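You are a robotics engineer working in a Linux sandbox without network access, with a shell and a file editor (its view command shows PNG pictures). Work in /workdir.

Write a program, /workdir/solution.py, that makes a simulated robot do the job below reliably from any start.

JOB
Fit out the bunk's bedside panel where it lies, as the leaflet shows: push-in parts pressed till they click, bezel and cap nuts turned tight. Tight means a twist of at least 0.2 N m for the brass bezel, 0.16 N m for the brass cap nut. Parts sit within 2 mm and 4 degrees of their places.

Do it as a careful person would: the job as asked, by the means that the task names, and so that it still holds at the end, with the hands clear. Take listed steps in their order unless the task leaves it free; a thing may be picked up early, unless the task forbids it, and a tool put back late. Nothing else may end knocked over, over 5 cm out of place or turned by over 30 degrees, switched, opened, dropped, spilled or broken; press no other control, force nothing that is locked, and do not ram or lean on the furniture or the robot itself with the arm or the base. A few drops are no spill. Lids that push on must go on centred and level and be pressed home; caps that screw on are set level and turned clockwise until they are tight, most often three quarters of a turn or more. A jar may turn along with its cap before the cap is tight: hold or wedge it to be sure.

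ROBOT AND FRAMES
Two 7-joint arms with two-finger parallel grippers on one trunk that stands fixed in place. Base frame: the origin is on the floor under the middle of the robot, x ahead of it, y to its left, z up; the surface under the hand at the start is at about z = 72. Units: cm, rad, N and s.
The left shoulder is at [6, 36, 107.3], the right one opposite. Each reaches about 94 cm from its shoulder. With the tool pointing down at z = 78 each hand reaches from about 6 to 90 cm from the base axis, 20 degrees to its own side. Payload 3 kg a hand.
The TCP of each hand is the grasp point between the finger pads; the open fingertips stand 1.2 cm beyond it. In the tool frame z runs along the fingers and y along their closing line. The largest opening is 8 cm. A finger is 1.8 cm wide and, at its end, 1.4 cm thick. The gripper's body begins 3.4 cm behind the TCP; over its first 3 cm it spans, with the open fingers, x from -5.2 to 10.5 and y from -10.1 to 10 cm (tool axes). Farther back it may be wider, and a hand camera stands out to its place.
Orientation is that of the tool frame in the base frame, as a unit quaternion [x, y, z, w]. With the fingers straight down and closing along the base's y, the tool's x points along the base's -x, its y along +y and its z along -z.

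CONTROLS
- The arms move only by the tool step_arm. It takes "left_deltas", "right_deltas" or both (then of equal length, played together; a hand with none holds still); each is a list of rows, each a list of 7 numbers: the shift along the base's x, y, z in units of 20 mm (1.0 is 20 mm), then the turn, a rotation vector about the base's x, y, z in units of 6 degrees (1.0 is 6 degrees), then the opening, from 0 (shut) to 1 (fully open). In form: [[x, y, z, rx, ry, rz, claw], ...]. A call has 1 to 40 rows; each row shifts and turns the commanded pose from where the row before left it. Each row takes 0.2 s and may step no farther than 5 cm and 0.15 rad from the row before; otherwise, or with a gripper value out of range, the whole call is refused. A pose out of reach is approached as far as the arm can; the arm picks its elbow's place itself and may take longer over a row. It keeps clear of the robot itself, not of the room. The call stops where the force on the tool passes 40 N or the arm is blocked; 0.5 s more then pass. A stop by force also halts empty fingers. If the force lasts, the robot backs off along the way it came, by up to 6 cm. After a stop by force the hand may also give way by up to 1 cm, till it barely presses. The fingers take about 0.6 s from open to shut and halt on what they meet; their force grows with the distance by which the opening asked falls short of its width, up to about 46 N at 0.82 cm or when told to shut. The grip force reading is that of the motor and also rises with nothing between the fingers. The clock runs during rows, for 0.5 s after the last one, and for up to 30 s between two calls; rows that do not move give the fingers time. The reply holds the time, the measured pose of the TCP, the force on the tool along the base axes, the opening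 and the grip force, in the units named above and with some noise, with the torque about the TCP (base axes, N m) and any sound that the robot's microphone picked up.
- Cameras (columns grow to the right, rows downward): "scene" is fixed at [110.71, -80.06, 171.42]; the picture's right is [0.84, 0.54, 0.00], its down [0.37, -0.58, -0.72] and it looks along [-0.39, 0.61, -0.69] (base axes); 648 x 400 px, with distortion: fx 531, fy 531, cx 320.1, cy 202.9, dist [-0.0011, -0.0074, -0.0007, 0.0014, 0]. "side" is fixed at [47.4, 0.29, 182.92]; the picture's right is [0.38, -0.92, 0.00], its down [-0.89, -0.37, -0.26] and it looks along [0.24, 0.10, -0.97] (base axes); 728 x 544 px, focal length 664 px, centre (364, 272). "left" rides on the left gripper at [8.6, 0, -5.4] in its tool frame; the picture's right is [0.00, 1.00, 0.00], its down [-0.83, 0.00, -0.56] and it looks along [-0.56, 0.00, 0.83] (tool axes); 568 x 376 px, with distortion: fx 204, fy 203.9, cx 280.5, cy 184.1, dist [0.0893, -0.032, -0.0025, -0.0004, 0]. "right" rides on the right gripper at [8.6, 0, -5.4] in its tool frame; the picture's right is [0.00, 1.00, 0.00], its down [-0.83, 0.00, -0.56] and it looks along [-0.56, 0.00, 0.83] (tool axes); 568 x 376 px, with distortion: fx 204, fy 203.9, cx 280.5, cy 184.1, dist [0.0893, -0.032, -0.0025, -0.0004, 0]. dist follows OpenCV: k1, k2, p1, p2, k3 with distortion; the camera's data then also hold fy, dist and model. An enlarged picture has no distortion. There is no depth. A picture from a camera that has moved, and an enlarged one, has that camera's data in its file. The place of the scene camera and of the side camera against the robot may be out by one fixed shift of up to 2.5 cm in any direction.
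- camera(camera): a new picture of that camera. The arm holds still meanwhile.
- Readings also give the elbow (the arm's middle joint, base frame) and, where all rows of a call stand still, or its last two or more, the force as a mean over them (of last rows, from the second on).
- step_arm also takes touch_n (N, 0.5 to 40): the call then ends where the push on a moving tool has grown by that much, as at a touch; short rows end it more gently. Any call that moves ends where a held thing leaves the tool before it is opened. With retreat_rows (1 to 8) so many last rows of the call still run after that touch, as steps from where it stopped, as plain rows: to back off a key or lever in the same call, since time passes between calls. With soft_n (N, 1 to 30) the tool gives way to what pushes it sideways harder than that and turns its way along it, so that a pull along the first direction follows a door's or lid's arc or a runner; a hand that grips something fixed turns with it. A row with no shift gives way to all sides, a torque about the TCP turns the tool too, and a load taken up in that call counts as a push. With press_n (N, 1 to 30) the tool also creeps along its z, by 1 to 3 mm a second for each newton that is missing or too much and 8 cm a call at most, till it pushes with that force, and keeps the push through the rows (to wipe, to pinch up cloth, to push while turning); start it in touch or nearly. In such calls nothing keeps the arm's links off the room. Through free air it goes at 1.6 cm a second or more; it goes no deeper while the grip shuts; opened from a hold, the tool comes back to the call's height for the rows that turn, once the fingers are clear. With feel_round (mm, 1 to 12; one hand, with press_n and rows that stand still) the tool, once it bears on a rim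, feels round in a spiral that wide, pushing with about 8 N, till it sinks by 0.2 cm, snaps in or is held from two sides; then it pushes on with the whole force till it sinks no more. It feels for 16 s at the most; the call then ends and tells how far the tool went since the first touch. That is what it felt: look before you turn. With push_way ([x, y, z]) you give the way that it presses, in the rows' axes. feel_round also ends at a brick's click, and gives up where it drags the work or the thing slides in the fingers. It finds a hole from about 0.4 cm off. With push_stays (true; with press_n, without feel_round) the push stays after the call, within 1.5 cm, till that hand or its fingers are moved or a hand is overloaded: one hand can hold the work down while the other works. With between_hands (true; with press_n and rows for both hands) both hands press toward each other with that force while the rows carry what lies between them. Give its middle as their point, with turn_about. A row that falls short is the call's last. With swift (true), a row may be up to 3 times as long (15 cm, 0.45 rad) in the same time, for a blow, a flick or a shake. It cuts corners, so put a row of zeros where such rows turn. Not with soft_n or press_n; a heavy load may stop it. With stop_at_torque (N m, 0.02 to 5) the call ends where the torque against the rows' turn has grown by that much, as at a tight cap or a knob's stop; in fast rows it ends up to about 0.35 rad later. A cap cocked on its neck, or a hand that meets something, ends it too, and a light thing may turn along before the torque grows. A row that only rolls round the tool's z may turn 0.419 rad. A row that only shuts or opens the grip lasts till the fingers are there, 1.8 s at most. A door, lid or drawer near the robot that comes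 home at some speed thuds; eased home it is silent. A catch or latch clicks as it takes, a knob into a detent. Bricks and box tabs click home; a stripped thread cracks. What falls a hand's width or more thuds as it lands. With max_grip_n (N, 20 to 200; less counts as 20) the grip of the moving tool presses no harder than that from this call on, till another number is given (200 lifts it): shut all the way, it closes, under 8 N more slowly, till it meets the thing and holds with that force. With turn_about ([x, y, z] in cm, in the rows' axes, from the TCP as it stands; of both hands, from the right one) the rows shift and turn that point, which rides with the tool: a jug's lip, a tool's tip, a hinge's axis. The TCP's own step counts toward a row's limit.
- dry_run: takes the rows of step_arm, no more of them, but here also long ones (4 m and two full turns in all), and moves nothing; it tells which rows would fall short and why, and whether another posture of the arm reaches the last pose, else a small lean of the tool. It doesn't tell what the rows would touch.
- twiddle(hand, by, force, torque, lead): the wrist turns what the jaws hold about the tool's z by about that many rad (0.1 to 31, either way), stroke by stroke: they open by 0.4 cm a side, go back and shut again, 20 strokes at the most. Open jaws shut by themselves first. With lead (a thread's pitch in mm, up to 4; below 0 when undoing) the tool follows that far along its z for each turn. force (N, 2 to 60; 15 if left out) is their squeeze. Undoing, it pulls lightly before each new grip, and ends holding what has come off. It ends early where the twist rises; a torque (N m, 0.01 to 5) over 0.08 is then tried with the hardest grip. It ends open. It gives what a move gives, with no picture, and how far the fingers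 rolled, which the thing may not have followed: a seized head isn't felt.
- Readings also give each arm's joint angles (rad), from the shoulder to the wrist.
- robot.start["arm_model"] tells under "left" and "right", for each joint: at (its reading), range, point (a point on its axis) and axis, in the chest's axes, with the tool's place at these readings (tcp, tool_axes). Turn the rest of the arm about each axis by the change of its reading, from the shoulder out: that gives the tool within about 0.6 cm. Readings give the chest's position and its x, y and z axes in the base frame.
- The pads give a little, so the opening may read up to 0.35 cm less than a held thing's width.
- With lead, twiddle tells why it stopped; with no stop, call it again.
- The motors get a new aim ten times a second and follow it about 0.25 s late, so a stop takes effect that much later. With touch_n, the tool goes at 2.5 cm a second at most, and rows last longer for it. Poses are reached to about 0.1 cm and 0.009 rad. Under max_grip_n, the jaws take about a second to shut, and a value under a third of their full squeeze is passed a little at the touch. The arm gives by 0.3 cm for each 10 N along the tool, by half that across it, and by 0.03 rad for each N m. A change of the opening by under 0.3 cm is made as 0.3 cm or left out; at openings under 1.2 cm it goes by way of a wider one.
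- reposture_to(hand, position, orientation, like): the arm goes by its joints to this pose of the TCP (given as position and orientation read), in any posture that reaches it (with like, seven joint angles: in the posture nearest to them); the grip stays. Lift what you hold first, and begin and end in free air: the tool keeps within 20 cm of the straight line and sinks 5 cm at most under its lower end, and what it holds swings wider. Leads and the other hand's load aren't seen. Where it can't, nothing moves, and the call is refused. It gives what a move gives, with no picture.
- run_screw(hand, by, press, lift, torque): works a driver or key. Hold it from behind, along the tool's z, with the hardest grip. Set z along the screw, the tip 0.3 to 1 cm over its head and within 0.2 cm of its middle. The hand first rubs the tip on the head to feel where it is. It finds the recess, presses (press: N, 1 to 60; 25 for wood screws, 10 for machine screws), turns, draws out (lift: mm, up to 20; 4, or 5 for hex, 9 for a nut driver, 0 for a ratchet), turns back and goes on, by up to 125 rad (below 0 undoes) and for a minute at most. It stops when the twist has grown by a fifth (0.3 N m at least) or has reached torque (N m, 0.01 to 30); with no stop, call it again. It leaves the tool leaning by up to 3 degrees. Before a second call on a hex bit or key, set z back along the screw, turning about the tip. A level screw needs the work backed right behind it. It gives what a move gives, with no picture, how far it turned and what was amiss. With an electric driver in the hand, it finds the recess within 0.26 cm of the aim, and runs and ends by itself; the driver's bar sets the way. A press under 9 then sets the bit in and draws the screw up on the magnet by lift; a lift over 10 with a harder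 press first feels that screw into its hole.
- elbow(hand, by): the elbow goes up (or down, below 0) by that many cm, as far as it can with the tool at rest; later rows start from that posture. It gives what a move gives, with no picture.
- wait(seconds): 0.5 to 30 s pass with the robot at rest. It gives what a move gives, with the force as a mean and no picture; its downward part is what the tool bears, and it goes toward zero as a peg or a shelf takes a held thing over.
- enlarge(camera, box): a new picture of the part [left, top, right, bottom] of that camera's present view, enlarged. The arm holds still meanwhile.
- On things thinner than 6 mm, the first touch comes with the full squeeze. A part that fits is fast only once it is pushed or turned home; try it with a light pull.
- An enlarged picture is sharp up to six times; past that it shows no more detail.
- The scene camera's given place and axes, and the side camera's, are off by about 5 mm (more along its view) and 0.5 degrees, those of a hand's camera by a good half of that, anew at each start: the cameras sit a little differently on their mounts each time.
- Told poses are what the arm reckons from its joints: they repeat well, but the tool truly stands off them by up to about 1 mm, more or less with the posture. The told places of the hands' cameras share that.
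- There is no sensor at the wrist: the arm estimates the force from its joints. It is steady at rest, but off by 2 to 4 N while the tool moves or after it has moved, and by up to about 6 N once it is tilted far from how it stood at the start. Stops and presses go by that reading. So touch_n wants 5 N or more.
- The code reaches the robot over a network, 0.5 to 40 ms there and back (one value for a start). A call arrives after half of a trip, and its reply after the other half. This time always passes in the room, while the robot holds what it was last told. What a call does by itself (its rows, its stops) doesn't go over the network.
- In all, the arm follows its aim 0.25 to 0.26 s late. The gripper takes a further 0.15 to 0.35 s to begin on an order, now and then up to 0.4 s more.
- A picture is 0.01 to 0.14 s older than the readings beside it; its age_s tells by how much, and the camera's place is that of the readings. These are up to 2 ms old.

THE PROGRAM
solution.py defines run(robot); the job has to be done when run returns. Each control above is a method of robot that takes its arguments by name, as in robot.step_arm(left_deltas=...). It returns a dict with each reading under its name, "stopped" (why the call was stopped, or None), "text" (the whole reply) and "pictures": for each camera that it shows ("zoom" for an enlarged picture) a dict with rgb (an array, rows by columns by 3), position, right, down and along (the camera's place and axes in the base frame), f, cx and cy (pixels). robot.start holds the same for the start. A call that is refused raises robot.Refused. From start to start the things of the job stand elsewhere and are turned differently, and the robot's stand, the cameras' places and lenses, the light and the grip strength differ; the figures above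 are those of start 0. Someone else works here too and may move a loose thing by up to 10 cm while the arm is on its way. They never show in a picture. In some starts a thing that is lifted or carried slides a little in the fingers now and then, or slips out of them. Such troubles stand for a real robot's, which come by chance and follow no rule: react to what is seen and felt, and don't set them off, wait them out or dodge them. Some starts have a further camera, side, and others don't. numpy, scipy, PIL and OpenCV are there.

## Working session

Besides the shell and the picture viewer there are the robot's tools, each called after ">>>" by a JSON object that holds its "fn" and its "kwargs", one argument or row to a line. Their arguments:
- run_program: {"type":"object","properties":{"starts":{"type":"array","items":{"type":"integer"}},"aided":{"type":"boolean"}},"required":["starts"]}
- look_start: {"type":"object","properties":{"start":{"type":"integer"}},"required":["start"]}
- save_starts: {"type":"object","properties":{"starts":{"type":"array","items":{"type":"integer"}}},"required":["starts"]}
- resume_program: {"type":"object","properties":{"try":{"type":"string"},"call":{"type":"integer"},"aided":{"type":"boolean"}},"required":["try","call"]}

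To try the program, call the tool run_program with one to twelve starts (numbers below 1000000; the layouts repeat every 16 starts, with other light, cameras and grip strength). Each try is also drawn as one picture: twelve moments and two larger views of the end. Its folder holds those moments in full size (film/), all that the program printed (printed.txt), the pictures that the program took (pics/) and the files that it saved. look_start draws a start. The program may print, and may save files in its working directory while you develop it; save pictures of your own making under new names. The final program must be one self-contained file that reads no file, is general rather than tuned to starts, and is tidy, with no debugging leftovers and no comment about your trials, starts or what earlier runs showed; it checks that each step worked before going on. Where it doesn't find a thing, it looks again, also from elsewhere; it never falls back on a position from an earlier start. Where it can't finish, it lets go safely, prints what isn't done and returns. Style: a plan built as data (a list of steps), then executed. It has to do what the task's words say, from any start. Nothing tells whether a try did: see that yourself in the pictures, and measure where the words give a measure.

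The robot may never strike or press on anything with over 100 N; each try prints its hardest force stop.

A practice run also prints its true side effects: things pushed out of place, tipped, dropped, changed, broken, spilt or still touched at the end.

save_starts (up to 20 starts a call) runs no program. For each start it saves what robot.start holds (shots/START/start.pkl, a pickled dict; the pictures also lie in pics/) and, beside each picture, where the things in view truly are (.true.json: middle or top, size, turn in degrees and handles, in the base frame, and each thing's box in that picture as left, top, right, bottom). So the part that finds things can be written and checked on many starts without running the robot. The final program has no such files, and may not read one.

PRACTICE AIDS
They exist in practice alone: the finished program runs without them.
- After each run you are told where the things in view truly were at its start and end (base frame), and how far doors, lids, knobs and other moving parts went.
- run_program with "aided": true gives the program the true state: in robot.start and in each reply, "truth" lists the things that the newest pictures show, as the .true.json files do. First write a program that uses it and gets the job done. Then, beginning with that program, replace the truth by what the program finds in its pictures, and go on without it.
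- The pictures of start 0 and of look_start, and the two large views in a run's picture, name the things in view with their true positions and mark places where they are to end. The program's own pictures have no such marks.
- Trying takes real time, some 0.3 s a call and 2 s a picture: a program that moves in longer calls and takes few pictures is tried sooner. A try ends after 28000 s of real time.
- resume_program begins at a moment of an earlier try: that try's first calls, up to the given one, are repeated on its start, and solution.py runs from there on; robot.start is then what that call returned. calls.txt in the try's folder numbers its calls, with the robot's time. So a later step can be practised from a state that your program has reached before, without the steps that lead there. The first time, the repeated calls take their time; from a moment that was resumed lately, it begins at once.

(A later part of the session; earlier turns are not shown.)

```bash
cd /workdir; cat src/c_vision.py
```

```text
# ------------------------------------------------------------------ seeing

MOUNT = pose((8.6, 0, -5.4), np.array([Y, unit([-0.8276, 0, -0.5614]), unit([-0.5614, 0, 0.8276])]).T)
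FINGER = [(Shape(box(1.9, 1.55, -0.7, 1.25)), pose((0, 0.72, 0))),
          (Shape(box(2.2, 1.15, -1.4, 1.2)), pose((0, 1.65, -1.55), turn(X, 29))),
          (Shape(box(2.4, 2.0, -3.6, -2.2)), pose((0, 1.95, 0)))]
PALM = Shape(box(4.6, 20.4, -10.5, -3.3))

# Log of red to green, of blue to green and of green, against the table's: the mean, then the spread.
HUES = {"table": ((0.0, 0.0, -0.1), (0.04, 0.035, 0.5)), "black": ((0.15, 0.12, -0.8), (0.05, 0.05, 0.5)),
        "white": ((0.16, 0.08, 0.5), (0.05, 0.05, 0.35)), "wood": ((0.3, -0.14, 0.3), (0.05, 0.05, 0.4)),
        "brown": ((0.37, -0.03, -0.15), (0.06, 0.05, 0.35)), "brass": ((0.33, -0.65, 0.0), (0.1, 0.25, 0.6)),
        "orange": ((0.8, -0.45, -0.3), (0.2, 0.25, 0.6)), "blue": ((-0.15, 0.5, -0.4), (0.13, 0.16, 0.6))}
# How far a hue in the picture speaks for a thing of a colour; hues that are not named speak against it.
SHOWS = {"black": {"black": 1, "white": -0.3}, "white": {"white": 1, "black": 0.2},
         "metal": {"white": 1, "brass": 1, "wood": 0.5, "black": 0.2, "table": -0.1},
         "wood": {"wood": 1, "brown": 0.3, "brass": 0}, "brown": {"brown": 1, "wood": -0.2, "black": -0.3},
         "brass": {"brass": 1, "wood": 0.3, "white": 0}, "orange": {"orange": 1, "brown": 0},
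         "blue": {"blue": 1, "black": 0}, "table": {"table": 1},
         "rack": {"black": 1, "wood": 0.3, "brown": 0.3, "white": 0, "brass": 0},
         "panel": {"wood": 1, "white": 0.3, "brown": 0.3, "brass": 0},
         "paper": {"white": 1, "wood": 0.5, "black": 0.5, "brown": 0.3, "brass": 0.3}}
SPEAKS = {colour: np.array([hues.get(hue, -1) for hue in HUES], np.float32) for colour, hues in SHOWS.items()}


def camera_pose(picture):
    axes = np.array([picture["right"], picture["down"], picture["along"]]).T
    return pose(picture["position"], Rotation.from_matrix(axes).as_matrix())


def sample(image, uv):
    uv = uv.astype(np.float32)
    return cv2.remap(image, uv[..., 0], uv[..., 1], cv2.INTER_LINEAR, borderMode=cv2.BORDER_REPLICATE)


class View:
    """A picture of a hand's camera, with the place of the hand and of its fingers."""

    def __init__(self, picture, arm):
        self.arm, self.rgb, self.focal = arm, picture["rgb"], picture["f"]
        self.centre = np.array([picture["cx"] - 0.5, picture["cy"]])
        self.size = np.array(self.rgb.shape[1::-1])
        self.tool = shifted(camera_pose(picture) @ inv(MOUNT), arm.told_offset)
        sides = [self.tool @ pose(R=turn(Z, a)) @ pose(arm.opening / 2 * Y) for a in (0, 180)]
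        self.hand = [Body("hand", shape, "hand", side @ T) for side in sides for shape, T in FINGER]
        self.hand.append(Body("hand", PALM, "hand", self.tool))

    @property
    def camera(self):
        return self.tool @ self.arm.mount

    @property
    def eye(self):
        return self.camera[:3, 3]

    def pixel(self, P):
        """The pixels of points given in the camera's frame."""
        return P[..., :2] / np.maximum(P[..., 2:], 0.1) * self.focal + self.centre

    def project(self, P):
        return self.pixel(apply(inv(self.camera), P))

    def within(self, uv, margin=4):
        return ((uv > margin) & (uv < self.size - 1 - margin)).all(-1)

    def rays(self, uv):
        return unit(np.c_[(uv - self.centre) / self.focal, np.ones(len(uv))]) @ self.camera[:3, :3].T

    def on_level(self, uv, z):
        """Where the rays of pixels meet a height."""
        rays = self.rays(np.atleast_2d(uv))
        return self.eye + rays * (z - self.eye[2]) / np.minimum(rays[:, 2:], -1e-3)

    def scale(self, P):
        """Pixels to the centimetre at a point."""
        return self.focal / max(apply(inv(self.camera), P)[2], 3.0)

    def sees(self, P, bodies):
        """Which points lie in the picture with nothing before them."""
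        seen = self.within(self.project(P))
        rays, reach = unit(P - self.eye), norm(P - self.eye)
        for body in [*bodies, *self.hand]:
            if seen.any():
                seen[seen] = body.cast(self.eye, rays[seen]) > reach[seen] - 0.05
        return seen

    @cached_property
    def levels(self):
        """The picture at full, half, quarter and eighth size."""
        images = [self.rgb.astype(np.float32)]
        for _ in range(3):
            images.append(cv2.pyrDown(images[-1]))
        return [cv2.GaussianBlur(images[0], (0, 0), 1.0), *images[1:]]

    @cached_property
    def grain(self):
        """The steps in colour that noise and texture alone make, at each level."""
        return [0.5 + np.median(norm(image[1:] - image[:-1])) for image in self.levels]

    @cached_property
    def flows(self):
        """How clearly an edge runs at each pixel, as a vector of twice the angle of its normal."""
        flows = []
        for image, grain in zip(self.levels, self.grain):
            gy, gx = np.gradient(image, axis=(0, 1))
            flow = np.dstack([(gx * gx - gy * gy).sum(2), (2 * gx * gy).sum(2)])
            flow /= (gx * gx + gy * gy).sum(2, keepdims=True) + (4 * grain) ** 2
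            flows.append(cv2.GaussianBlur(flow, (0, 0), 0.7))
        return flows

    @cached_property
    def hues(self):
        """How likely each hue is at each pixel of the half-size picture."""
        r, g, b = np.moveaxis(np.log((self.levels[1] / self.arm.table_rgb + 0.07) / 1.07), 2, 0)
        features = np.dstack([r - g, b - g, g])
        odds = np.dstack([(1 + (((features - mean) / sigma) ** 2).sum(2) / 6) ** -4.5 / np.prod(sigma)
                          for mean, sigma in HUES.values()])
        return (odds / odds.sum(2, keepdims=True)).astype(np.float32)

    def seek(self, uv, normal, blur):
        """For points on edges: how far along its normal each finds an edge, and how clear that is."""
        level = int(np.clip(np.log2(blur / 2.5), 0, 3))
        size, steps = 2 ** level, np.arange(-2.5 * blur / 2 ** level - 1.5, 2.5 * blur / 2 ** level + 1.6, 0.5)
        line = uv[:, None] / size + steps[:, None] * normal[:, None]
        tangent = normal[:, None, ::-1] * [1, -1]
        profile = sum(sample(self.levels[level], line + k * tangent) for k in (-2, -1, 0, 1, 2)) / 5
        slope = norm(profile[:, 2:] - profile[:, :-2])
        before, here, after, steps = slope[:, :-2], slope[:, 1:-1], slope[:, 2:], steps[2:-2]
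        peaks = here * (here >= before) * (here > after)
        best = np.arange(len(uv)), np.argmax(np.sqrt(peaks) * np.exp(-0.5 * (steps * size / blur) ** 2), 1)
        bend = np.minimum(before[best] - 2 * here[best] + after[best], -1e-6)
        offset = size * (steps[best[1]] + np.clip(0.25 * (before[best] - after[best]) / bend, -0.5, 0.5))
        return offset, np.clip((peaks[best] / self.grain[level] - 1.0) / 2.5, 0, 1)


class Edges:
    """The edges of some bodies that a view should show, in the camera's frame."""

    def __init__(self, view, bodies, others):
        points, tangents = [], []
        for body in bodies:
            P, D = body.shape.outline(apply(inv(body.pose), view.eye))
            points.append(apply(body.pose, P))
            tangents.append(D @ body.pose[:3, :3].T * body.shape.spacing)
        P, D = np.vstack(points), np.vstack(tangents)
        seen = view.sees(P, [*bodies, *others])
        self.view, self.points, self.ends = view, P[seen], P[seen] + 0.01 * D[seen]

    def project(self, to_camera):
        """Pixels, normals and lengths in the picture."""
        uv = self.view.pixel(apply(to_camera, self.points))
        step = self.view.pixel(apply(to_camera, self.ends)) - uv
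        return uv, unit(step[..., ::-1] * [-1, 1]), 100 * norm(step)


@dataclass
class Fit:
    """How bodies have to move to lie on the edges in some pictures, and how well they then do."""
    move: np.ndarray
    twist: np.ndarray
    length: float       # pixels of edge that should show
    found: float        # pixels of edge that do
    doubt: np.ndarray   # what is left of the spread of the twist

    @property
    def quality(self):
        return self.found / (self.length + 20)

    @property
    def evidence(self):
        return self.found - 0.35 * self.length


def twist_spread(shift, degrees):
    return np.r_[np.broadcast_to(shift, 3), np.radians(np.broadcast_to(degrees, 3))] + 1e-6


class Fitter:
    """Moves bodies together, by a twist in a given frame, until their edges lie on those of the pictures.

    With twelve spreads instead of six, the camera's mount is fitted as well.
    """

    def __init__(self, views, bodies, others, frame, sigma):
        self.views, self.bodies, self.others, self.frame, self.sigma = views, bodies, others, frame, sigma
        self.scale = max(view.scale(frame[:3, 3]) for view in views)
        self.lever = min(max(body.shape.radius for body in bodies), 12.0)

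    def move(self, twist):
        return self.frame @ motion(twist[..., :6]) @ inv(self.frame)

    def to_camera(self, view, twist, since):
        camera = view.camera @ motion(twist[6:]) if len(self.sigma) > 6 else view.camera
        return inv(camera) @ self.move(twist) @ inv(self.move(since))

    def edges(self, twist):
        bodies = [body.at(self.move(twist) @ body.pose) for body in self.bodies]
        return [e for e in (Edges(view, bodies, self.others) for view in self.views) if len(e.points)]

    def unsure(self, sigma):
        """How many pixels edges may be off at such a spread."""
        return self.scale * np.hypot(sigma[:3].max(), 0.7 * self.lever * sigma[3:6].max())

    def settle(self, twist, blur):
        """Least squares on the nearest edges, looked for ever more narrowly."""
        blurs = np.r_[np.geomspace(np.clip(blur, 2, 30), 1.5, 7), 1.5, 1.5]
        steps = 1e-4 * np.eye(len(twist))
        for i, blur in enumerate(blurs):
            if i % 3 == 0:
                since, edges = twist, self.edges(twist)
            normal, side, length, found = np.diag(self.sigma ** -2), -twist / self.sigma ** 2, 0, 0
            for edge in edges:
                uv, n, pixels = edge.project(self.to_camera(edge.view, twist, since))
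                offset, clear = edge.view.seek(uv, n, blur)
                moved = np.array([self.to_camera(edge.view, twist + step, since) for step in steps])
                J = ((edge.view.pixel(apply(moved, edge.points)) - uv) * n).sum(2) / 1e-4
                weight = clear * np.minimum(pixels / (3 * blur), 1) / (1 + (offset / (0.7 * blur)) ** 2) ** 2
                weight *= 60 / (60 + weight.sum())  # errors along one edge are not independent
                normal = normal + J * weight @ J.T / blur ** 2
                side = side + J @ (weight * offset) / blur ** 2
                length += pixels.sum()
                found += (pixels * clear * np.exp(-0.5 * (offset / 1.3) ** 2)).sum()
            twist = twist + np.linalg.solve(normal, side)
        return Fit(self.move(twist), twist, length, found, np.sqrt(np.diag(np.linalg.inv(normal))))

    def flow(self, edges, twists, blur):
        """How well the edges run along those of the pictures for each of many twists."""
        level, total = int(np.clip(np.log2(blur / 1.5), 0, 3)), 0
        for edge in edges:
            to_camera = inv(edge.view.camera)
            _, n, pixels = edge.project(to_camera)
            some = slice(None, None, len(n) // 200 + 1)
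            uv = edge.view.pixel(apply(to_camera @ self.move(twists), edge.points[some]))
            wanted = np.c_[n[:, 0] ** 2 - n[:, 1] ** 2, 2 * n[:, 0] * n[:, 1]] * pixels[:, None]
            total = total + (sample(edge.view.flows[level], uv / 2 ** level) * wanted[some]).sum((1, 2))
        return total + np.zeros(len(twists))

    def guesses(self, count=3):
        """The most promising of many twists drawn from the spread."""
        random, edges = np.random.default_rng(0), self.edges(np.zeros(6))
        blur, sigma = self.unsure(self.sigma) / 3, self.sigma * 1.3
        twists = random.normal(size=(1500, 6)) * sigma
        scores, best = self.flow(edges, twists, blur), []
        for _ in range(count):
            twist = twists[np.argmax(scores)]
            scores[norm((twists - twist)[:, :3] / sigma[:3]) < 0.7] = -np.inf
            for shrink in (3, 6):
                near = twist + random.normal(size=(250, 6)) * sigma / shrink
                twist = near[np.argmax(self.flow(edges, near, blur * 2 / shrink))]
            best.append(twist)
        return best

    def best(self):
        blur = self.unsure(self.sigma)
        fits = [self.settle(np.zeros(len(self.sigma)), blur)]
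        if len(self.sigma) == 6 and blur > 3:
            fits += [self.settle(twist, blur / 4) for twist in self.guesses()]
        return max(fits, key=lambda fit: fit.evidence - 0.01 * fit.length * ((fit.twist / self.sigma) ** 2).sum() / 2)
```

```bash
cd /workdir; cat src/d_world.py
```

```text
# --------------------------------------------------- what is known to be where

@dataclass(eq=False)
class Part(Body):
    kind: Kind = None
    fitted: bool = False
    doubts: float = 0.0  # how much speaks for each of the ways in which it may have been mistaken
    failures: list = field(default_factory=list)  # the tool's poses in which gripping it failed

    def forget(self):
        self.pose, self.doubts = None, 0.0


class World:
    def __init__(self):
        self.table_z = 72.0
        self.panel = Body("panel", PANEL, "panel")
        self.leaflet = Body("leaflet", LEAFLET, "paper")
        self.rack, self.block = Body("rack", RACK, "rack"), Body("peg block", BLOCK, "black")
        self.jig = Body("jig", JIG, "black")
        self.parts = [Part(step.part, KINDS[step.part].shape, KINDS[step.part].colour, kind=KINDS[step.part])
                      for step in PLAN]

    @property
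    def fixtures(self):
        return [b for b in (self.panel, self.jig, self.rack, self.block, self.leaflet) if b.pose is not None]

    def bodies(self, but=()):
        return [b for b in self.fixtures + self.parts if b.pose is not None and b not in but]

    def loose(self, name=None):
        return [p for p in self.parts if not p.fitted and name in (None, p.name)]

    def set_panel(self, T):
        self.panel.pose, self.jig.pose = T, raised(T, -PANEL_HEIGHT)
        self.table_z = self.jig.pose[2, 3]


class Scan:
    """A view held against the bodies that are known: what it shows that they do not explain."""

    def __init__(self, view, world, but=()):
        self.view, self.world, self.known = view, world, world.bodies(but)
        rows, columns = view.hues.shape[:2]
        self.uv = 2 * grid(range(rows), range(columns))[:, ::-1]
        rays = view.rays(self.uv)
        depths = np.array([(world.table_z - view.eye[2]) / np.minimum(rays[:, 2], -1e-3)]
                          + [body.cast(view.eye, rays) for body in self.known + view.hand])
        self.depth = depths.min(0).reshape(rows, columns).astype(np.float32)
        self.hits = view.eye + self.depth[..., None] * rays.reshape(rows, columns, 3)
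        label = depths.argmin(0).reshape(rows, columns)
        colours = ["table"] + [body.colour for body in self.known + view.hand]
        pixels = view.focal / np.median(self.depth) / 2
        self.kernel = np.ones((2 * int(0.2 * pixels + 1) + 1,) * 2, np.uint8)
        self.blind = self.grown(label > len(self.known))
        for i, body in enumerate(self.known, 1):
            if body is world.leaflet:
                self.blind |= self.grown(label == i)
            if body is world.panel:
                self.blind |= (label == i) & (self.hits[..., 2] < body.pose[2, 3] - 0.15)
        expected = np.zeros(view.hues.shape, bool)
        for colour in set(colours) - {"hand"}:
            expected |= self.grown(np.equal(colours, colour)[label])[..., None] & (SPEAKS[colour] > 0)
        self.odd = view.hues * ~expected * ~self.blind[..., None]
        self.open_table = label == 0

    def grown(self, mask):
        return cv2.dilate(mask.astype(np.uint8), self.kernel) > 0

    @cached_property
    def on_table(self):
        """The pixels that show the table or what stands on it."""
        x, y = self.hits[..., 0], self.hits[..., 1]
        green = (self.view.hues[..., 0] > 0.8) & (x > 35) & (x < 120) & (abs(y) < 90) & ~self.blind
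        _, label, stats, _ = cv2.connectedComponentsWithStats(green.astype(np.uint8), connectivity=4)
        large = green & (stats[label, cv2.CC_STAT_AREA] > 0.1 * stats[1:, cv2.CC_STAT_AREA].max(initial=0))
        mask = (~self.open_table).astype(np.uint8)
        if large.any():
            cv2.fillConvexPoly(mask, cv2.convexHull(cv2.findNonZero(large.astype(np.uint8))), 1)
        return cv2.erode(mask, np.ones((3, 3), np.uint8)) > 0

    def blobs(self, colours):
        """Unexplained patches that things of these colours could make, the largest first."""
        found = []
        for hue in {hue for colour in colours for hue in np.flatnonzero(SPEAKS[colour] == 1)[:1]}:
            mask = (self.odd[..., hue] > 0.5) & self.on_table
            count, label = cv2.connectedComponents(cv2.morphologyEx(mask.astype(np.uint8), cv2.MORPH_CLOSE,
                                                                    self.kernel))
            for i in range(1, count):
                where = (label == i) & mask
                area = ((2 * self.depth[where] / self.view.focal) ** 2).sum()
                if area > 0.9:
                    found.append(Blob(hue, area, self.uv[where.ravel()], self.hits[where]))
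        return sorted(found, key=lambda blob: -blob.area)

    def silhouette(self, body, count=700):
        """Points that fill a body's outline, points just around it, and the area that each stands for."""
        uv = self.view.project(apply(body.pose, body.shape.corners))
        step = np.sqrt(np.prod(np.ptp(uv, axis=0)) / count)
        us, vs = (np.arange(low - 2 * step, high + 2 * step, step) for low, high in zip(uv.min(0), uv.max(0)))
        rays = self.view.rays(grid(us, vs))
        depth = body.cast(self.view.eye, rays).reshape(len(us), len(vs)).astype(np.float32)
        inside = np.isfinite(depth)
        beside = cv2.erode(np.minimum(depth, 1e4), np.ones((5, 5), np.uint8))
        around = (beside < 1e3) & (cv2.dilate(inside.astype(np.uint8), np.ones((3, 3), np.uint8)) == 0)
        return (self.view.eye + rays[inside.ravel()] * depth[inside, None],
                self.view.eye + rays[around.ravel()] * beside[around, None],
                (step / self.view.scale(body.middle)) ** 2)

    def support(self, colour):
        """For each pixel: how it speaks for a thing of that colour, how much of it is new, and its depth."""
        speaks = SPEAKS[colour]
        new = self.odd @ np.maximum(speaks, 0) * self.on_table
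        return np.dstack([new + self.view.hues @ np.minimum(speaks, 0) * ~self.blind, new, self.depth])

    def cover(self, body, support, shifts=np.zeros((1, 3)), count=700):
        """For each shift of a body: the area that speaks for it, the area in sight, and the whole area."""
        inside, around, area = self.silhouette(body, count)
        P = np.vstack([inside, around])[None] + shifts[:, None]
        uv = self.view.project(P)
        speaks, new, depth = np.moveaxis(sample(support, uv / 2), 2, 0)
        seen = self.view.within(uv, 0) & (norm(P - self.view.eye) < depth + 0.3)
        n = len(inside)
        score = (speaks * seen)[:, :n].sum(1) - 0.5 * (new * seen)[:, n:].sum(1)
        return score * area, seen[:, :n].sum(1) * area, n * area

    def shows(self, part):
        """Whether a part is at its place, or None where too little of that place is in sight."""
        if not self.view.within(self.view.project(part.middle)):
            return None
        inside = self.silhouette(part)[0]
        seen = self.view.sees(inside, [body for body in self.known if body is not part])
        if seen.mean() < 0.7:
            return None
        speaks = self.view.hues @ np.maximum(SPEAKS[part.colour], 0)
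        return sample(speaks, self.view.project(inside[seen])[None] / 2).mean() > 0.2


@dataclass
class Blob:
    hue: int
    area: float
    uv: np.ndarray
    behind: np.ndarray  # the points of the known surfaces that its pixels hide

    @property
    def middle(self):
        return self.behind.mean(0)

    def levels(self, world):
        """The heights of the surfaces that it may lie on."""
        tops = [world.panel.pose[2, 3]] + [b.pose[2, 3] + b.shape.high[2] for b in (world.rack, world.block)]
        shares = [(np.abs(self.behind[:, 2] - z) < 0.03).mean() for z in tops]
        return [z for z, share in zip([*tops, world.table_z], [*shares, 1.2 - sum(shares)]) if share > 0.3]


@dataclass
class Match:
    name: str
    pose: np.ndarray
    score: float
    cover: float = 0.0
    quality: float = 0.0
    in_sight: float = 0.0

    @property
    def good(self):
        return self.quality > 0.4 and self.cover > 0.25 and self.in_sight > 0.55


def settle_lying(views, body, others, shift=0.2, degrees=3.0, lift=0.04, lean=0.3):
    """Fits a body that lies on a level surface."""
    frame = pose(body.middle)
    return Fitter(views, [body], others, frame, twist_spread((shift, shift, lift), (lean, lean, degrees))).best()


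def candidates(scan, blob, name):
    """The best few ways in which a kind of part covers a blob."""
    kind, view = KINDS[name], scan.view
    support, found = scan.support(kind.colour), []
    for z, (i, rest) in itertools.product(blob.levels(scan.world), enumerate(kind.rests)):
        spots = view.on_level(blob.uv, z + apply(rest, kind.shape.middle)[2])[:, :2]
        centre = spots.mean(0)
        reach = np.clip(np.ptp(spots, axis=0) / 2 - 0.3 * kind.shape.radius, 0.8, 5)
        step = max(0.27, np.sqrt(np.prod(reach) / 40))
        shifts = grid(*[spread(-r, r, step) for r in reach], [0])
        spins = kind.round and abs(rest[2, 2]) > 0.99
        yaws = [0] if spins else np.arange(0, 360, 15 if kind.shape.radius < 4 else 6)
        ways = []
        for yaw in yaws:
            body = Body(name, kind.shape, kind.colour, placed(*centre, z, yaw) @ rest)
            scores = scan.cover(body, support, shifts, 250)[0]
            ways.append((scores.max(), yaw, shifted(body.pose, shifts[scores.argmax()])))
        for _ in range(4):
            if ways:
                score, yaw, T = max(ways, key=lambda way: way[0])
                found.append(Match(name, T, score))
                ways = [way for way in ways if abs(wrapped(way[1] - yaw)) > 60]
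    return found


def judged(scan, match):
    """A candidate after its edges were fitted, with a score of edges and colour together."""
    kind, view = KINDS[match.name], scan.view
    body = Body(match.name, kind.shape, kind.colour, match.pose)
    fit = settle_lying([view], body, scan.known, 0.25, 5.0)
    body.pose = fit.move @ body.pose
    (area,), (seen,), whole = scan.cover(body, scan.support(kind.colour))
    usual = angle_between(body.pose[2, :3], kind.rests[0][2, :3]) < 20
    score = fit.evidence / view.scale(body.middle) + 1.5 * area + 1.0 * usual
    return Match(match.name, body.pose, score, area / (seen + 0.1), fit.quality, seen / (whole + 0.1))


def identify(scan, blob, names):
    """The kind of part and the pose that explain a blob best."""
    found = [match for name in names if SPEAKS[KINDS[name].colour][blob.hue] == 1
             for match in candidates(scan, blob, name)]
    tried = []
    for match in sorted(found, key=lambda match: -match.score):
        first = all(other.name != match.name for other in tried)
        if match.score > 0.4 and len(tried) < 14 and (first or match.score > 0.7 * tried[0].score):
            tried.append(match)
    return max((judged(scan, match) for match in tried), key=lambda match: match.score, default=None)


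def find_large(scans, body, z, xs, ys, yaws):
    """The pose within these bounds at which the outline of a large body takes in most of its colour."""
    supports = [cv2.pyrDown(scan.support(body.colour)[..., 0]) for scan in scans]

    def taken_in(place):
        corners, total = apply(placed(*place[:2], z, place[2]), body.shape.corners), 0
        for scan, support in zip(scans, supports):
            outline = cv2.convexHull(np.clip(4 * scan.view.project(corners), -1e5, 1e5).astype(np.int32))
            total += np.vdot(cv2.fillConvexPoly(np.zeros_like(support), outline, 1, shift=4), support)
        return total

    best = max(grid(spread(*xs, 2), spread(*ys, 2), spread(*yaws, 6)), key=taken_in)
    for size in (1, 1, 0.5, 0.5, 0.25):
        best = max(best + size * grid([0, -1, 1], [0, -1, 1], [0, -3, 3]), key=taken_in)
    return placed(*best[:2], z, best[2])
```

```bash
cd /workdir; cat src/e_arm.py src/g_bench.py
```

```text
# ----------------------------------------------------------------- the arms

DOWN = np.diag([-1.0, 1.0, -1.0])
UPPER_ARM, FOREARM, FOREARM_BEND, WRIST_OFFSET, HAND_LENGTH = 32.66, 39.28, 0.212, 8.8, 20.7
ROLL_MIDDLE, ROLL_RANGE = -0.785, 2.862
OPEN = 8.0


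class Trouble(Exception):
    """Something did not go as it was meant to."""


def pointing(p, yaw, tilt=0.0):
    """A pose with the fingers down; a tilt above zero lowers the camera's side."""
    return pose(p, turn(Z, yaw) @ turn(Y, -tilt) @ DOWN)


def lean_of(tools):
    return angle_between(tools[..., :3, 2], -Z)


def swing_and_yaw(tool):
    """An orientation as a yaw that is followed by a swing, given as a rotation vector."""
    swing = unit(np.cross(-Z, tool[:3, 2])) * np.radians(lean_of(tool))
    return swing, heading(-Rotation.from_rotvec(-swing).apply(tool[:3, 0]))


def dot(a, b):
    return (a * b).sum(-1, keepdims=True)


@dataclass
class Posture:
    """The arm with its elbow up."""
    slack: np.ndarray   # what is left of its reach
    twist: np.ndarray   # joint 5
    bend: np.ndarray    # joint 6
    roll: np.ndarray    # joint 7, from the middle of its range
    housing: np.ndarray  # points along the axis of joint 6

    @property
    def cost(self):
        room = ROLL_RANGE - abs(self.roll)
        possible = (self.slack > 0.08) & (self.slack < 45) & (room > 0.25) & (self.bend > 0.15) & (abs(self.twist) < 1.9)
        strain = (0.6 / np.maximum(self.slack + 0.1, 0.1) + np.clip(1 - room / 0.7, 0, 1)
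                  + 3 * np.clip(0.5 - self.bend, 0, 1) + 2 * np.clip(abs(self.twist) - 1.3, 0, 1))
        return np.where(possible, strain, np.inf)


class Arm:
    def __init__(self, robot, readings, name):
        self.robot, self.readings, self.name = robot, readings, name
        self.side = 1 if name == "left" else -1
        self.shoulder = np.add(readings["chest position"], (6, 36 * self.side, 0))
        self.lens = robot.start["pictures"][name]
        self.told_offset = self.pose[:3, 3] - (camera_pose(self.lens) @ inv(MOUNT))[:3, 3]
        self.mount, self.table_rgb = MOUNT.copy(), None
        self.asked, self.parked = OPEN, False
        self.held, self.grip = None, None  # the part in the hand, and its pose in the tool's frame

    def call(self, control, **arguments):
        reply = getattr(self.robot, control)(**arguments)
        self.readings.update(reply)
        if self.held:
            self.held.pose = self.pose @ self.grip
        return reply

    def read(self, name):
        return np.array(self.readings[f"{self.name}_{name}"], float)

    @property
    def pose(self):
        return pose(self.read("position"), Rotation.from_quat(self.read("orientation")).as_matrix())

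    @property
    def opening(self):
        return float(self.read("gripper_width"))

    def posture(self, tools):
        x, z = tools[..., :3, 0], tools[..., :3, 2]
        flange = tools[..., :3, 3] - HAND_LENGTH * z - self.shoulder
        forearm = unit(flange * [1, 1, 0])
        for _ in range(6):
            offset = unit(forearm - dot(forearm, z) * z)
            wrist = flange - WRIST_OFFSET * offset
            reach, out = norm(wrist)[..., None], unit(wrist * [1, 1, 0])
            cosine = (FOREARM ** 2 + reach ** 2 - UPPER_ARM ** 2) / (2 * FOREARM * reach)
            slope = np.arcsin(wrist[..., 2:] / reach) - np.arccos(np.clip(cosine, -1, 1)) - FOREARM_BEND
            forearm = np.cos(slope) * out + np.sin(slope) * Z
        level = np.cross(Z, out)
        twist = np.arctan2(dot(z, level), dot(z, np.cross(level, forearm)))
        roll = -self.side * np.arctan2(dot(x, np.cross(offset, z)), -dot(x, offset))
        roll = np.radians(wrapped(np.degrees(roll - ROLL_MIDDLE)))
        housing = np.stack([self.shoulder + wrist + side * np.cross(offset, z) for side in (-7, 0, 7)], -2)
        return Posture(UPPER_ARM + FOREARM - reach[..., 0], twist[..., 0], np.radians(angle_between(forearm, z)),
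                       roll[..., 0], housing)

    def way(self, start, goal, stride=3.5):
        """Poses that lead from one pose to another, with the yaw going the way that the wrist allows."""
        (swing0, yaw0), (swing1, yaw1) = swing_and_yaw(start), swing_and_yaw(goal)
        ends = np.array([start, goal])
        bearings, rolls = heading(ends[:, :3, 3] - self.shoulder), np.degrees(self.posture(ends).roll)
        foreseen = bearings[1] - bearings[0] + self.side * (rolls[1] - rolls[0])
        spin = foreseen + wrapped(yaw1 - yaw0 - foreseen)
        shift, angle = goal[:3, 3] - start[:3, 3], norm(swing1 - swing0) + np.radians(abs(spin))
        rows = int(np.ceil(max(norm(shift) / stride, angle / 0.14, 1)))
        return [pose(start[:3, 3] + t * shift, Rotation.from_rotvec(swing0 + t * (swing1 - swing0)).as_matrix()
                     @ turn(Z, yaw0 + t * spin) @ DOWN) for t in np.arange(1, rows + 1) / rows]

    def follow(self, poses, opening=None, **options):
        """Moves through poses, one to a row, and gives the robot's reply."""
        self.asked, self.parked = self.asked if opening is None else opening, False
        rows = [[*(b[:3, 3] - a[:3, 3]) / 2, *np.degrees(rotvec(b[:3, :3] @ a[:3, :3].T)) / 6, self.asked / OPEN]
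                for a, b in zip([self.pose, *poses], poses)]
        for i in range(0, len(rows), 40):
            reply = self.call("step_arm", **{f"{self.name}_deltas": np.array(rows[i:i + 40]).tolist()}, **options)
            if reply["stopped"]:
                break
        return reply

    def go(self, goal, opening=None, stride=2.0, rest=1, **options):
        """Moves in a straight line."""
        return self.follow(self.way(self.pose, goal, stride) + [goal] * rest, opening, **options)

    def stay(self, rows, opening=None, **options):
        return self.follow([self.pose] * rows, opening, **options)

    def picture(self, box):
        box = [int(round(edge)) for edge in box]
        return View(self.robot.enlarge(camera=self.name, box=box)["pictures"]["zoom"], self)

    def wide(self):
        return self.picture([0, 0, *self.lens["rgb"].shape[1::-1]])

    def zoom(self, points, margin=0.5):
        """An enlarged picture that holds the points and so many centimetres around them."""
        lens, size = self.lens, np.array(self.lens["rgb"].shape[1::-1])
        P = apply(inv(self.pose @ self.mount), points)
        depth = np.maximum(P[:, 2:], 1.0)
        flat = np.clip(P[:, :2] / depth, -1.3, 1.3)
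        r2, (k1, k2) = np.minimum(dot(flat, flat), 2.5), lens["dist"][:2]
        uv = flat * (1 + k1 * r2 + k2 * r2 ** 2) * lens["f"] + [lens["cx"], lens["cy"]]
        reach = margin * lens["f"] / depth
        low, high = np.clip((uv - reach).min(0), 0, size), np.clip((uv + reach).max(0), 0, size)
        half = size / 2 * np.clip(((high - low) / size).max(), 1 / 6, 1)
        middle = np.clip((low + high) / 2, half, size - half)
        return self.picture([*middle - half, *middle + half])


# ------------------------------------------------- going about and looking

# Where a hand looks from: x, y towards its own side, z, its yaw towards its own side, and its tilt.
OVERVIEW = [(70, 45, 100, 0, -15), (70, 20, 100, 0, -15)]
LOOKOUTS = OVERVIEW + [(68, -2, 98, 0, -15), (74, 35, 93, -90, -15), (74, 8, 93, -90, -15), (60, 60, 96, 0, -15),
                       (58, 30, 92, 0, -15), (58, 2, 92, 0, -15), (72, 20, 95, 90, -20)]


class Bench:
    """The two arms and what they know of the things before them."""

    def __init__(self, robot):
        readings = dict(robot.start)
        self.arms = [Arm(robot, readings, name) for name in ("left", "right")]
        self.world = World()

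    def travel(self, arm, goal, opening=None):
        """Goes up, over and down to a pose, once the other arm is out of the way."""
        for other in self.arms:
            if other is not arm and not other.parked:
                self.park(other)
        self.cross(arm, goal, opening)

    def cross(self, arm, goal, opening=None):
        start = arm.pose
        level = Heights(self.world, [arm.held]).cruise(arm, arm.way(start, goal, 1.5))
        up, over = (raised(T, max(level - T[2, 3], 0)) for T in (start, goal))
        for stop, gap in ((up, None), (over, opening), (goal, opening)):
            if norm(stop[:3, 3] - arm.pose[:3, 3]) > 0.15 or stop is over:
                self.reach(arm, stop, gap)

    @staticmethod
    def reach(arm, goal, opening=None):
        """Moves straight to a pose in free air and makes sure that it got there."""
        for _ in range(2):
            reply = arm.go(goal, opening, stride=3.0 if arm.held else 4.0)
            off = inv(goal) @ arm.pose
            if reply["stopped"]:
                raise Trouble(f"the {arm.name} arm was stopped: {reply['stopped']}")
            if norm(off[:3, 3]) < 0.5 and norm(rotvec(off[:3, :3])) < 0.05:
                return
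        raise Trouble(f"the {arm.name} arm fell short of a pose")

    def park(self, arm):
        self.cross(arm, pointing((45, 52 * arm.side, 100), -30 * arm.side), None if arm.held else OPEN)
        arm.parked = True

    def look_from(self, arm, lookout):
        x, y, z, yaw, tilt = lookout
        self.travel(arm, pointing((x, y * arm.side, z), yaw * arm.side, tilt), OPEN)
        return arm.wide()

    def survey(self):
        """Finds the panel, gauges the cameras on it, and finds everything else."""
        world, views = self.world, []
        for arm in self.arms:
            views += [self.look_from(arm, lookout) for lookout in OVERVIEW]
            table = grid(spread(55, 90, 1), arm.side * spread(10, 60, 1), [world.table_z])
            seen = views[-2].project(table[views[-2].sees(table, [])])
            arm.table_rgb = np.median(sample(views[-2].levels[0], seen[None])[0], 0)
        inner = views[1::2]
        world.set_panel(self.find_fixture(inner, world.panel, PANEL_HEIGHT, (64, 80), (-28, 28), 30))
        gauged = {arm: self.gauge_camera(arm, [view for view in views if view.arm is arm]) for arm in self.arms[::-1]}
        twist = sum(twist for twist, _ in gauged.values()) / 2
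        world.set_panel(world.panel.pose @ motion(twist))
        views = [view for _, own in gauged.values() for view in own]
        y = world.panel.pose[1, 3]
        for body, xs, ys, most in ((world.leaflet, (86, 106), (y - 14, y + 14), 27),
                                   (world.rack, (64, 90), (y + 24, y + 44), 15),
                                   (world.block, (64, 90), (y - 44, y - 22), 15)):
            body.pose = self.find_fixture(views, body, 0, xs, ys, most)
        for name, slot in RACK_SLOTS.items():
            world.loose(name)[0].pose = world.rack.pose @ slot
        for arm in self.arms:
            for lookout in OVERVIEW[::-1]:
                self.take_stock(self.look_from(arm, lookout), steepest=50)

    def find_fixture(self, views, body, z, xs, ys, most_yaw):
        """Searches a region of the table for a large thing, by its colour and then by its edges."""
        world, spot = self.world, np.array([np.mean(xs), np.mean(ys), self.world.table_z])
        views = sorted(views, key=lambda view: norm(view.project(spot) - view.centre))[:4]
        scans = [Scan(view, world) for view in views]
        found = body.at(find_large(scans, body, world.table_z + z, xs, ys, (-most_yaw, most_yaw)))
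        return settle_lying(views, found, world.bodies(), 0.5, 2.0, 0.02, 0.02).move @ found.pose

    def gauge_camera(self, arm, views):
        """Fits a camera's mount to views of the panel from all round; gives the panel's correction and the views."""
        panel = self.world.panel
        spot = panel.pose[:3, 3] - 2 * X - arm.shoulder
        spot = arm.shoulder + spot * min(1, 72 / norm(spot[:2]))
        for yaw, tilt, height in ((70, 15, 17), (0, -15, 21), (-60, 10, 15), (-125, -10, 19)):
            yaw = heading(spot - arm.shoulder) + arm.side * yaw
            self.travel(arm, pointing((*spot[:2], panel.pose[2, 3] + height), yaw, tilt), OPEN)
            views = [*views, arm.wide()]
        seen = panel.at(panel.pose)
        for _ in range(2):
            sigma = np.r_[twist_spread(0.5, (0.02, 0.02, 1)), twist_spread(0.25, 0.3)]
            fit = Fitter(views, [seen], [], seen.pose, sigma).best()
            seen.pose, arm.mount = fit.move @ seen.pose, arm.mount @ motion(fit.twist[6:])
        if fit.quality < 0.5:
            raise Trouble("the panel was not found")
        change = inv(panel.pose) @ seen.pose
        return np.r_[change[:3, 3], rotvec(change[:3, :3])], views

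    def take_stock(self, view, steepest=70):
        """Forgets the parts that a wide view shows to be gone, and looks closely at what it cannot explain."""
        world, arm = self.world, view.arm
        scan = Scan(view, world)
        for part in world.loose():
            if part.pose is not None and part is not arm.held and scan.shows(part) is False:
                part.forget()
        tried = []
        while missing := [part for part in world.loose() if part.pose is None]:
            blobs = [blob for blob in Scan(view, world).blobs({part.colour for part in missing})
                     if angle_between(blob.middle - view.eye, -Z) < steepest
                     and all(hue != blob.hue or norm(blob.middle - spot) > 1.5 for hue, spot in tried)]
            if not blobs:
                break
            tried.append((blobs[0].hue, blobs[0].middle))
            close = Scan(arm.zoom(blobs[0].behind, 1.5), world)
            blob = min((blob for blob in close.blobs({part.colour for part in missing}) if blob.hue == blobs[0].hue),
                       key=lambda blob: norm(blob.middle - blobs[0].middle) - np.sqrt(blob.area), default=None)
            match = blob and identify(close, blob, {part.name for part in world.loose()})
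            for part in [part for part in missing if match and match.good and part.name == match.name][:1]:
                part.pose = match.pose

    def find(self, name):
        """A loose part of that name; the table is searched if none is known."""
        for arm, lookout in [(None, None), *((arm, at) for at in LOOKOUTS for arm in self.arms)]:
            if arm:
                self.take_stock(self.look_from(arm, lookout))
            known = [part for part in self.world.loose(name) if part.pose is not None]
            if known:
                return known
        raise Trouble(f"the {name} is nowhere to be seen")
```

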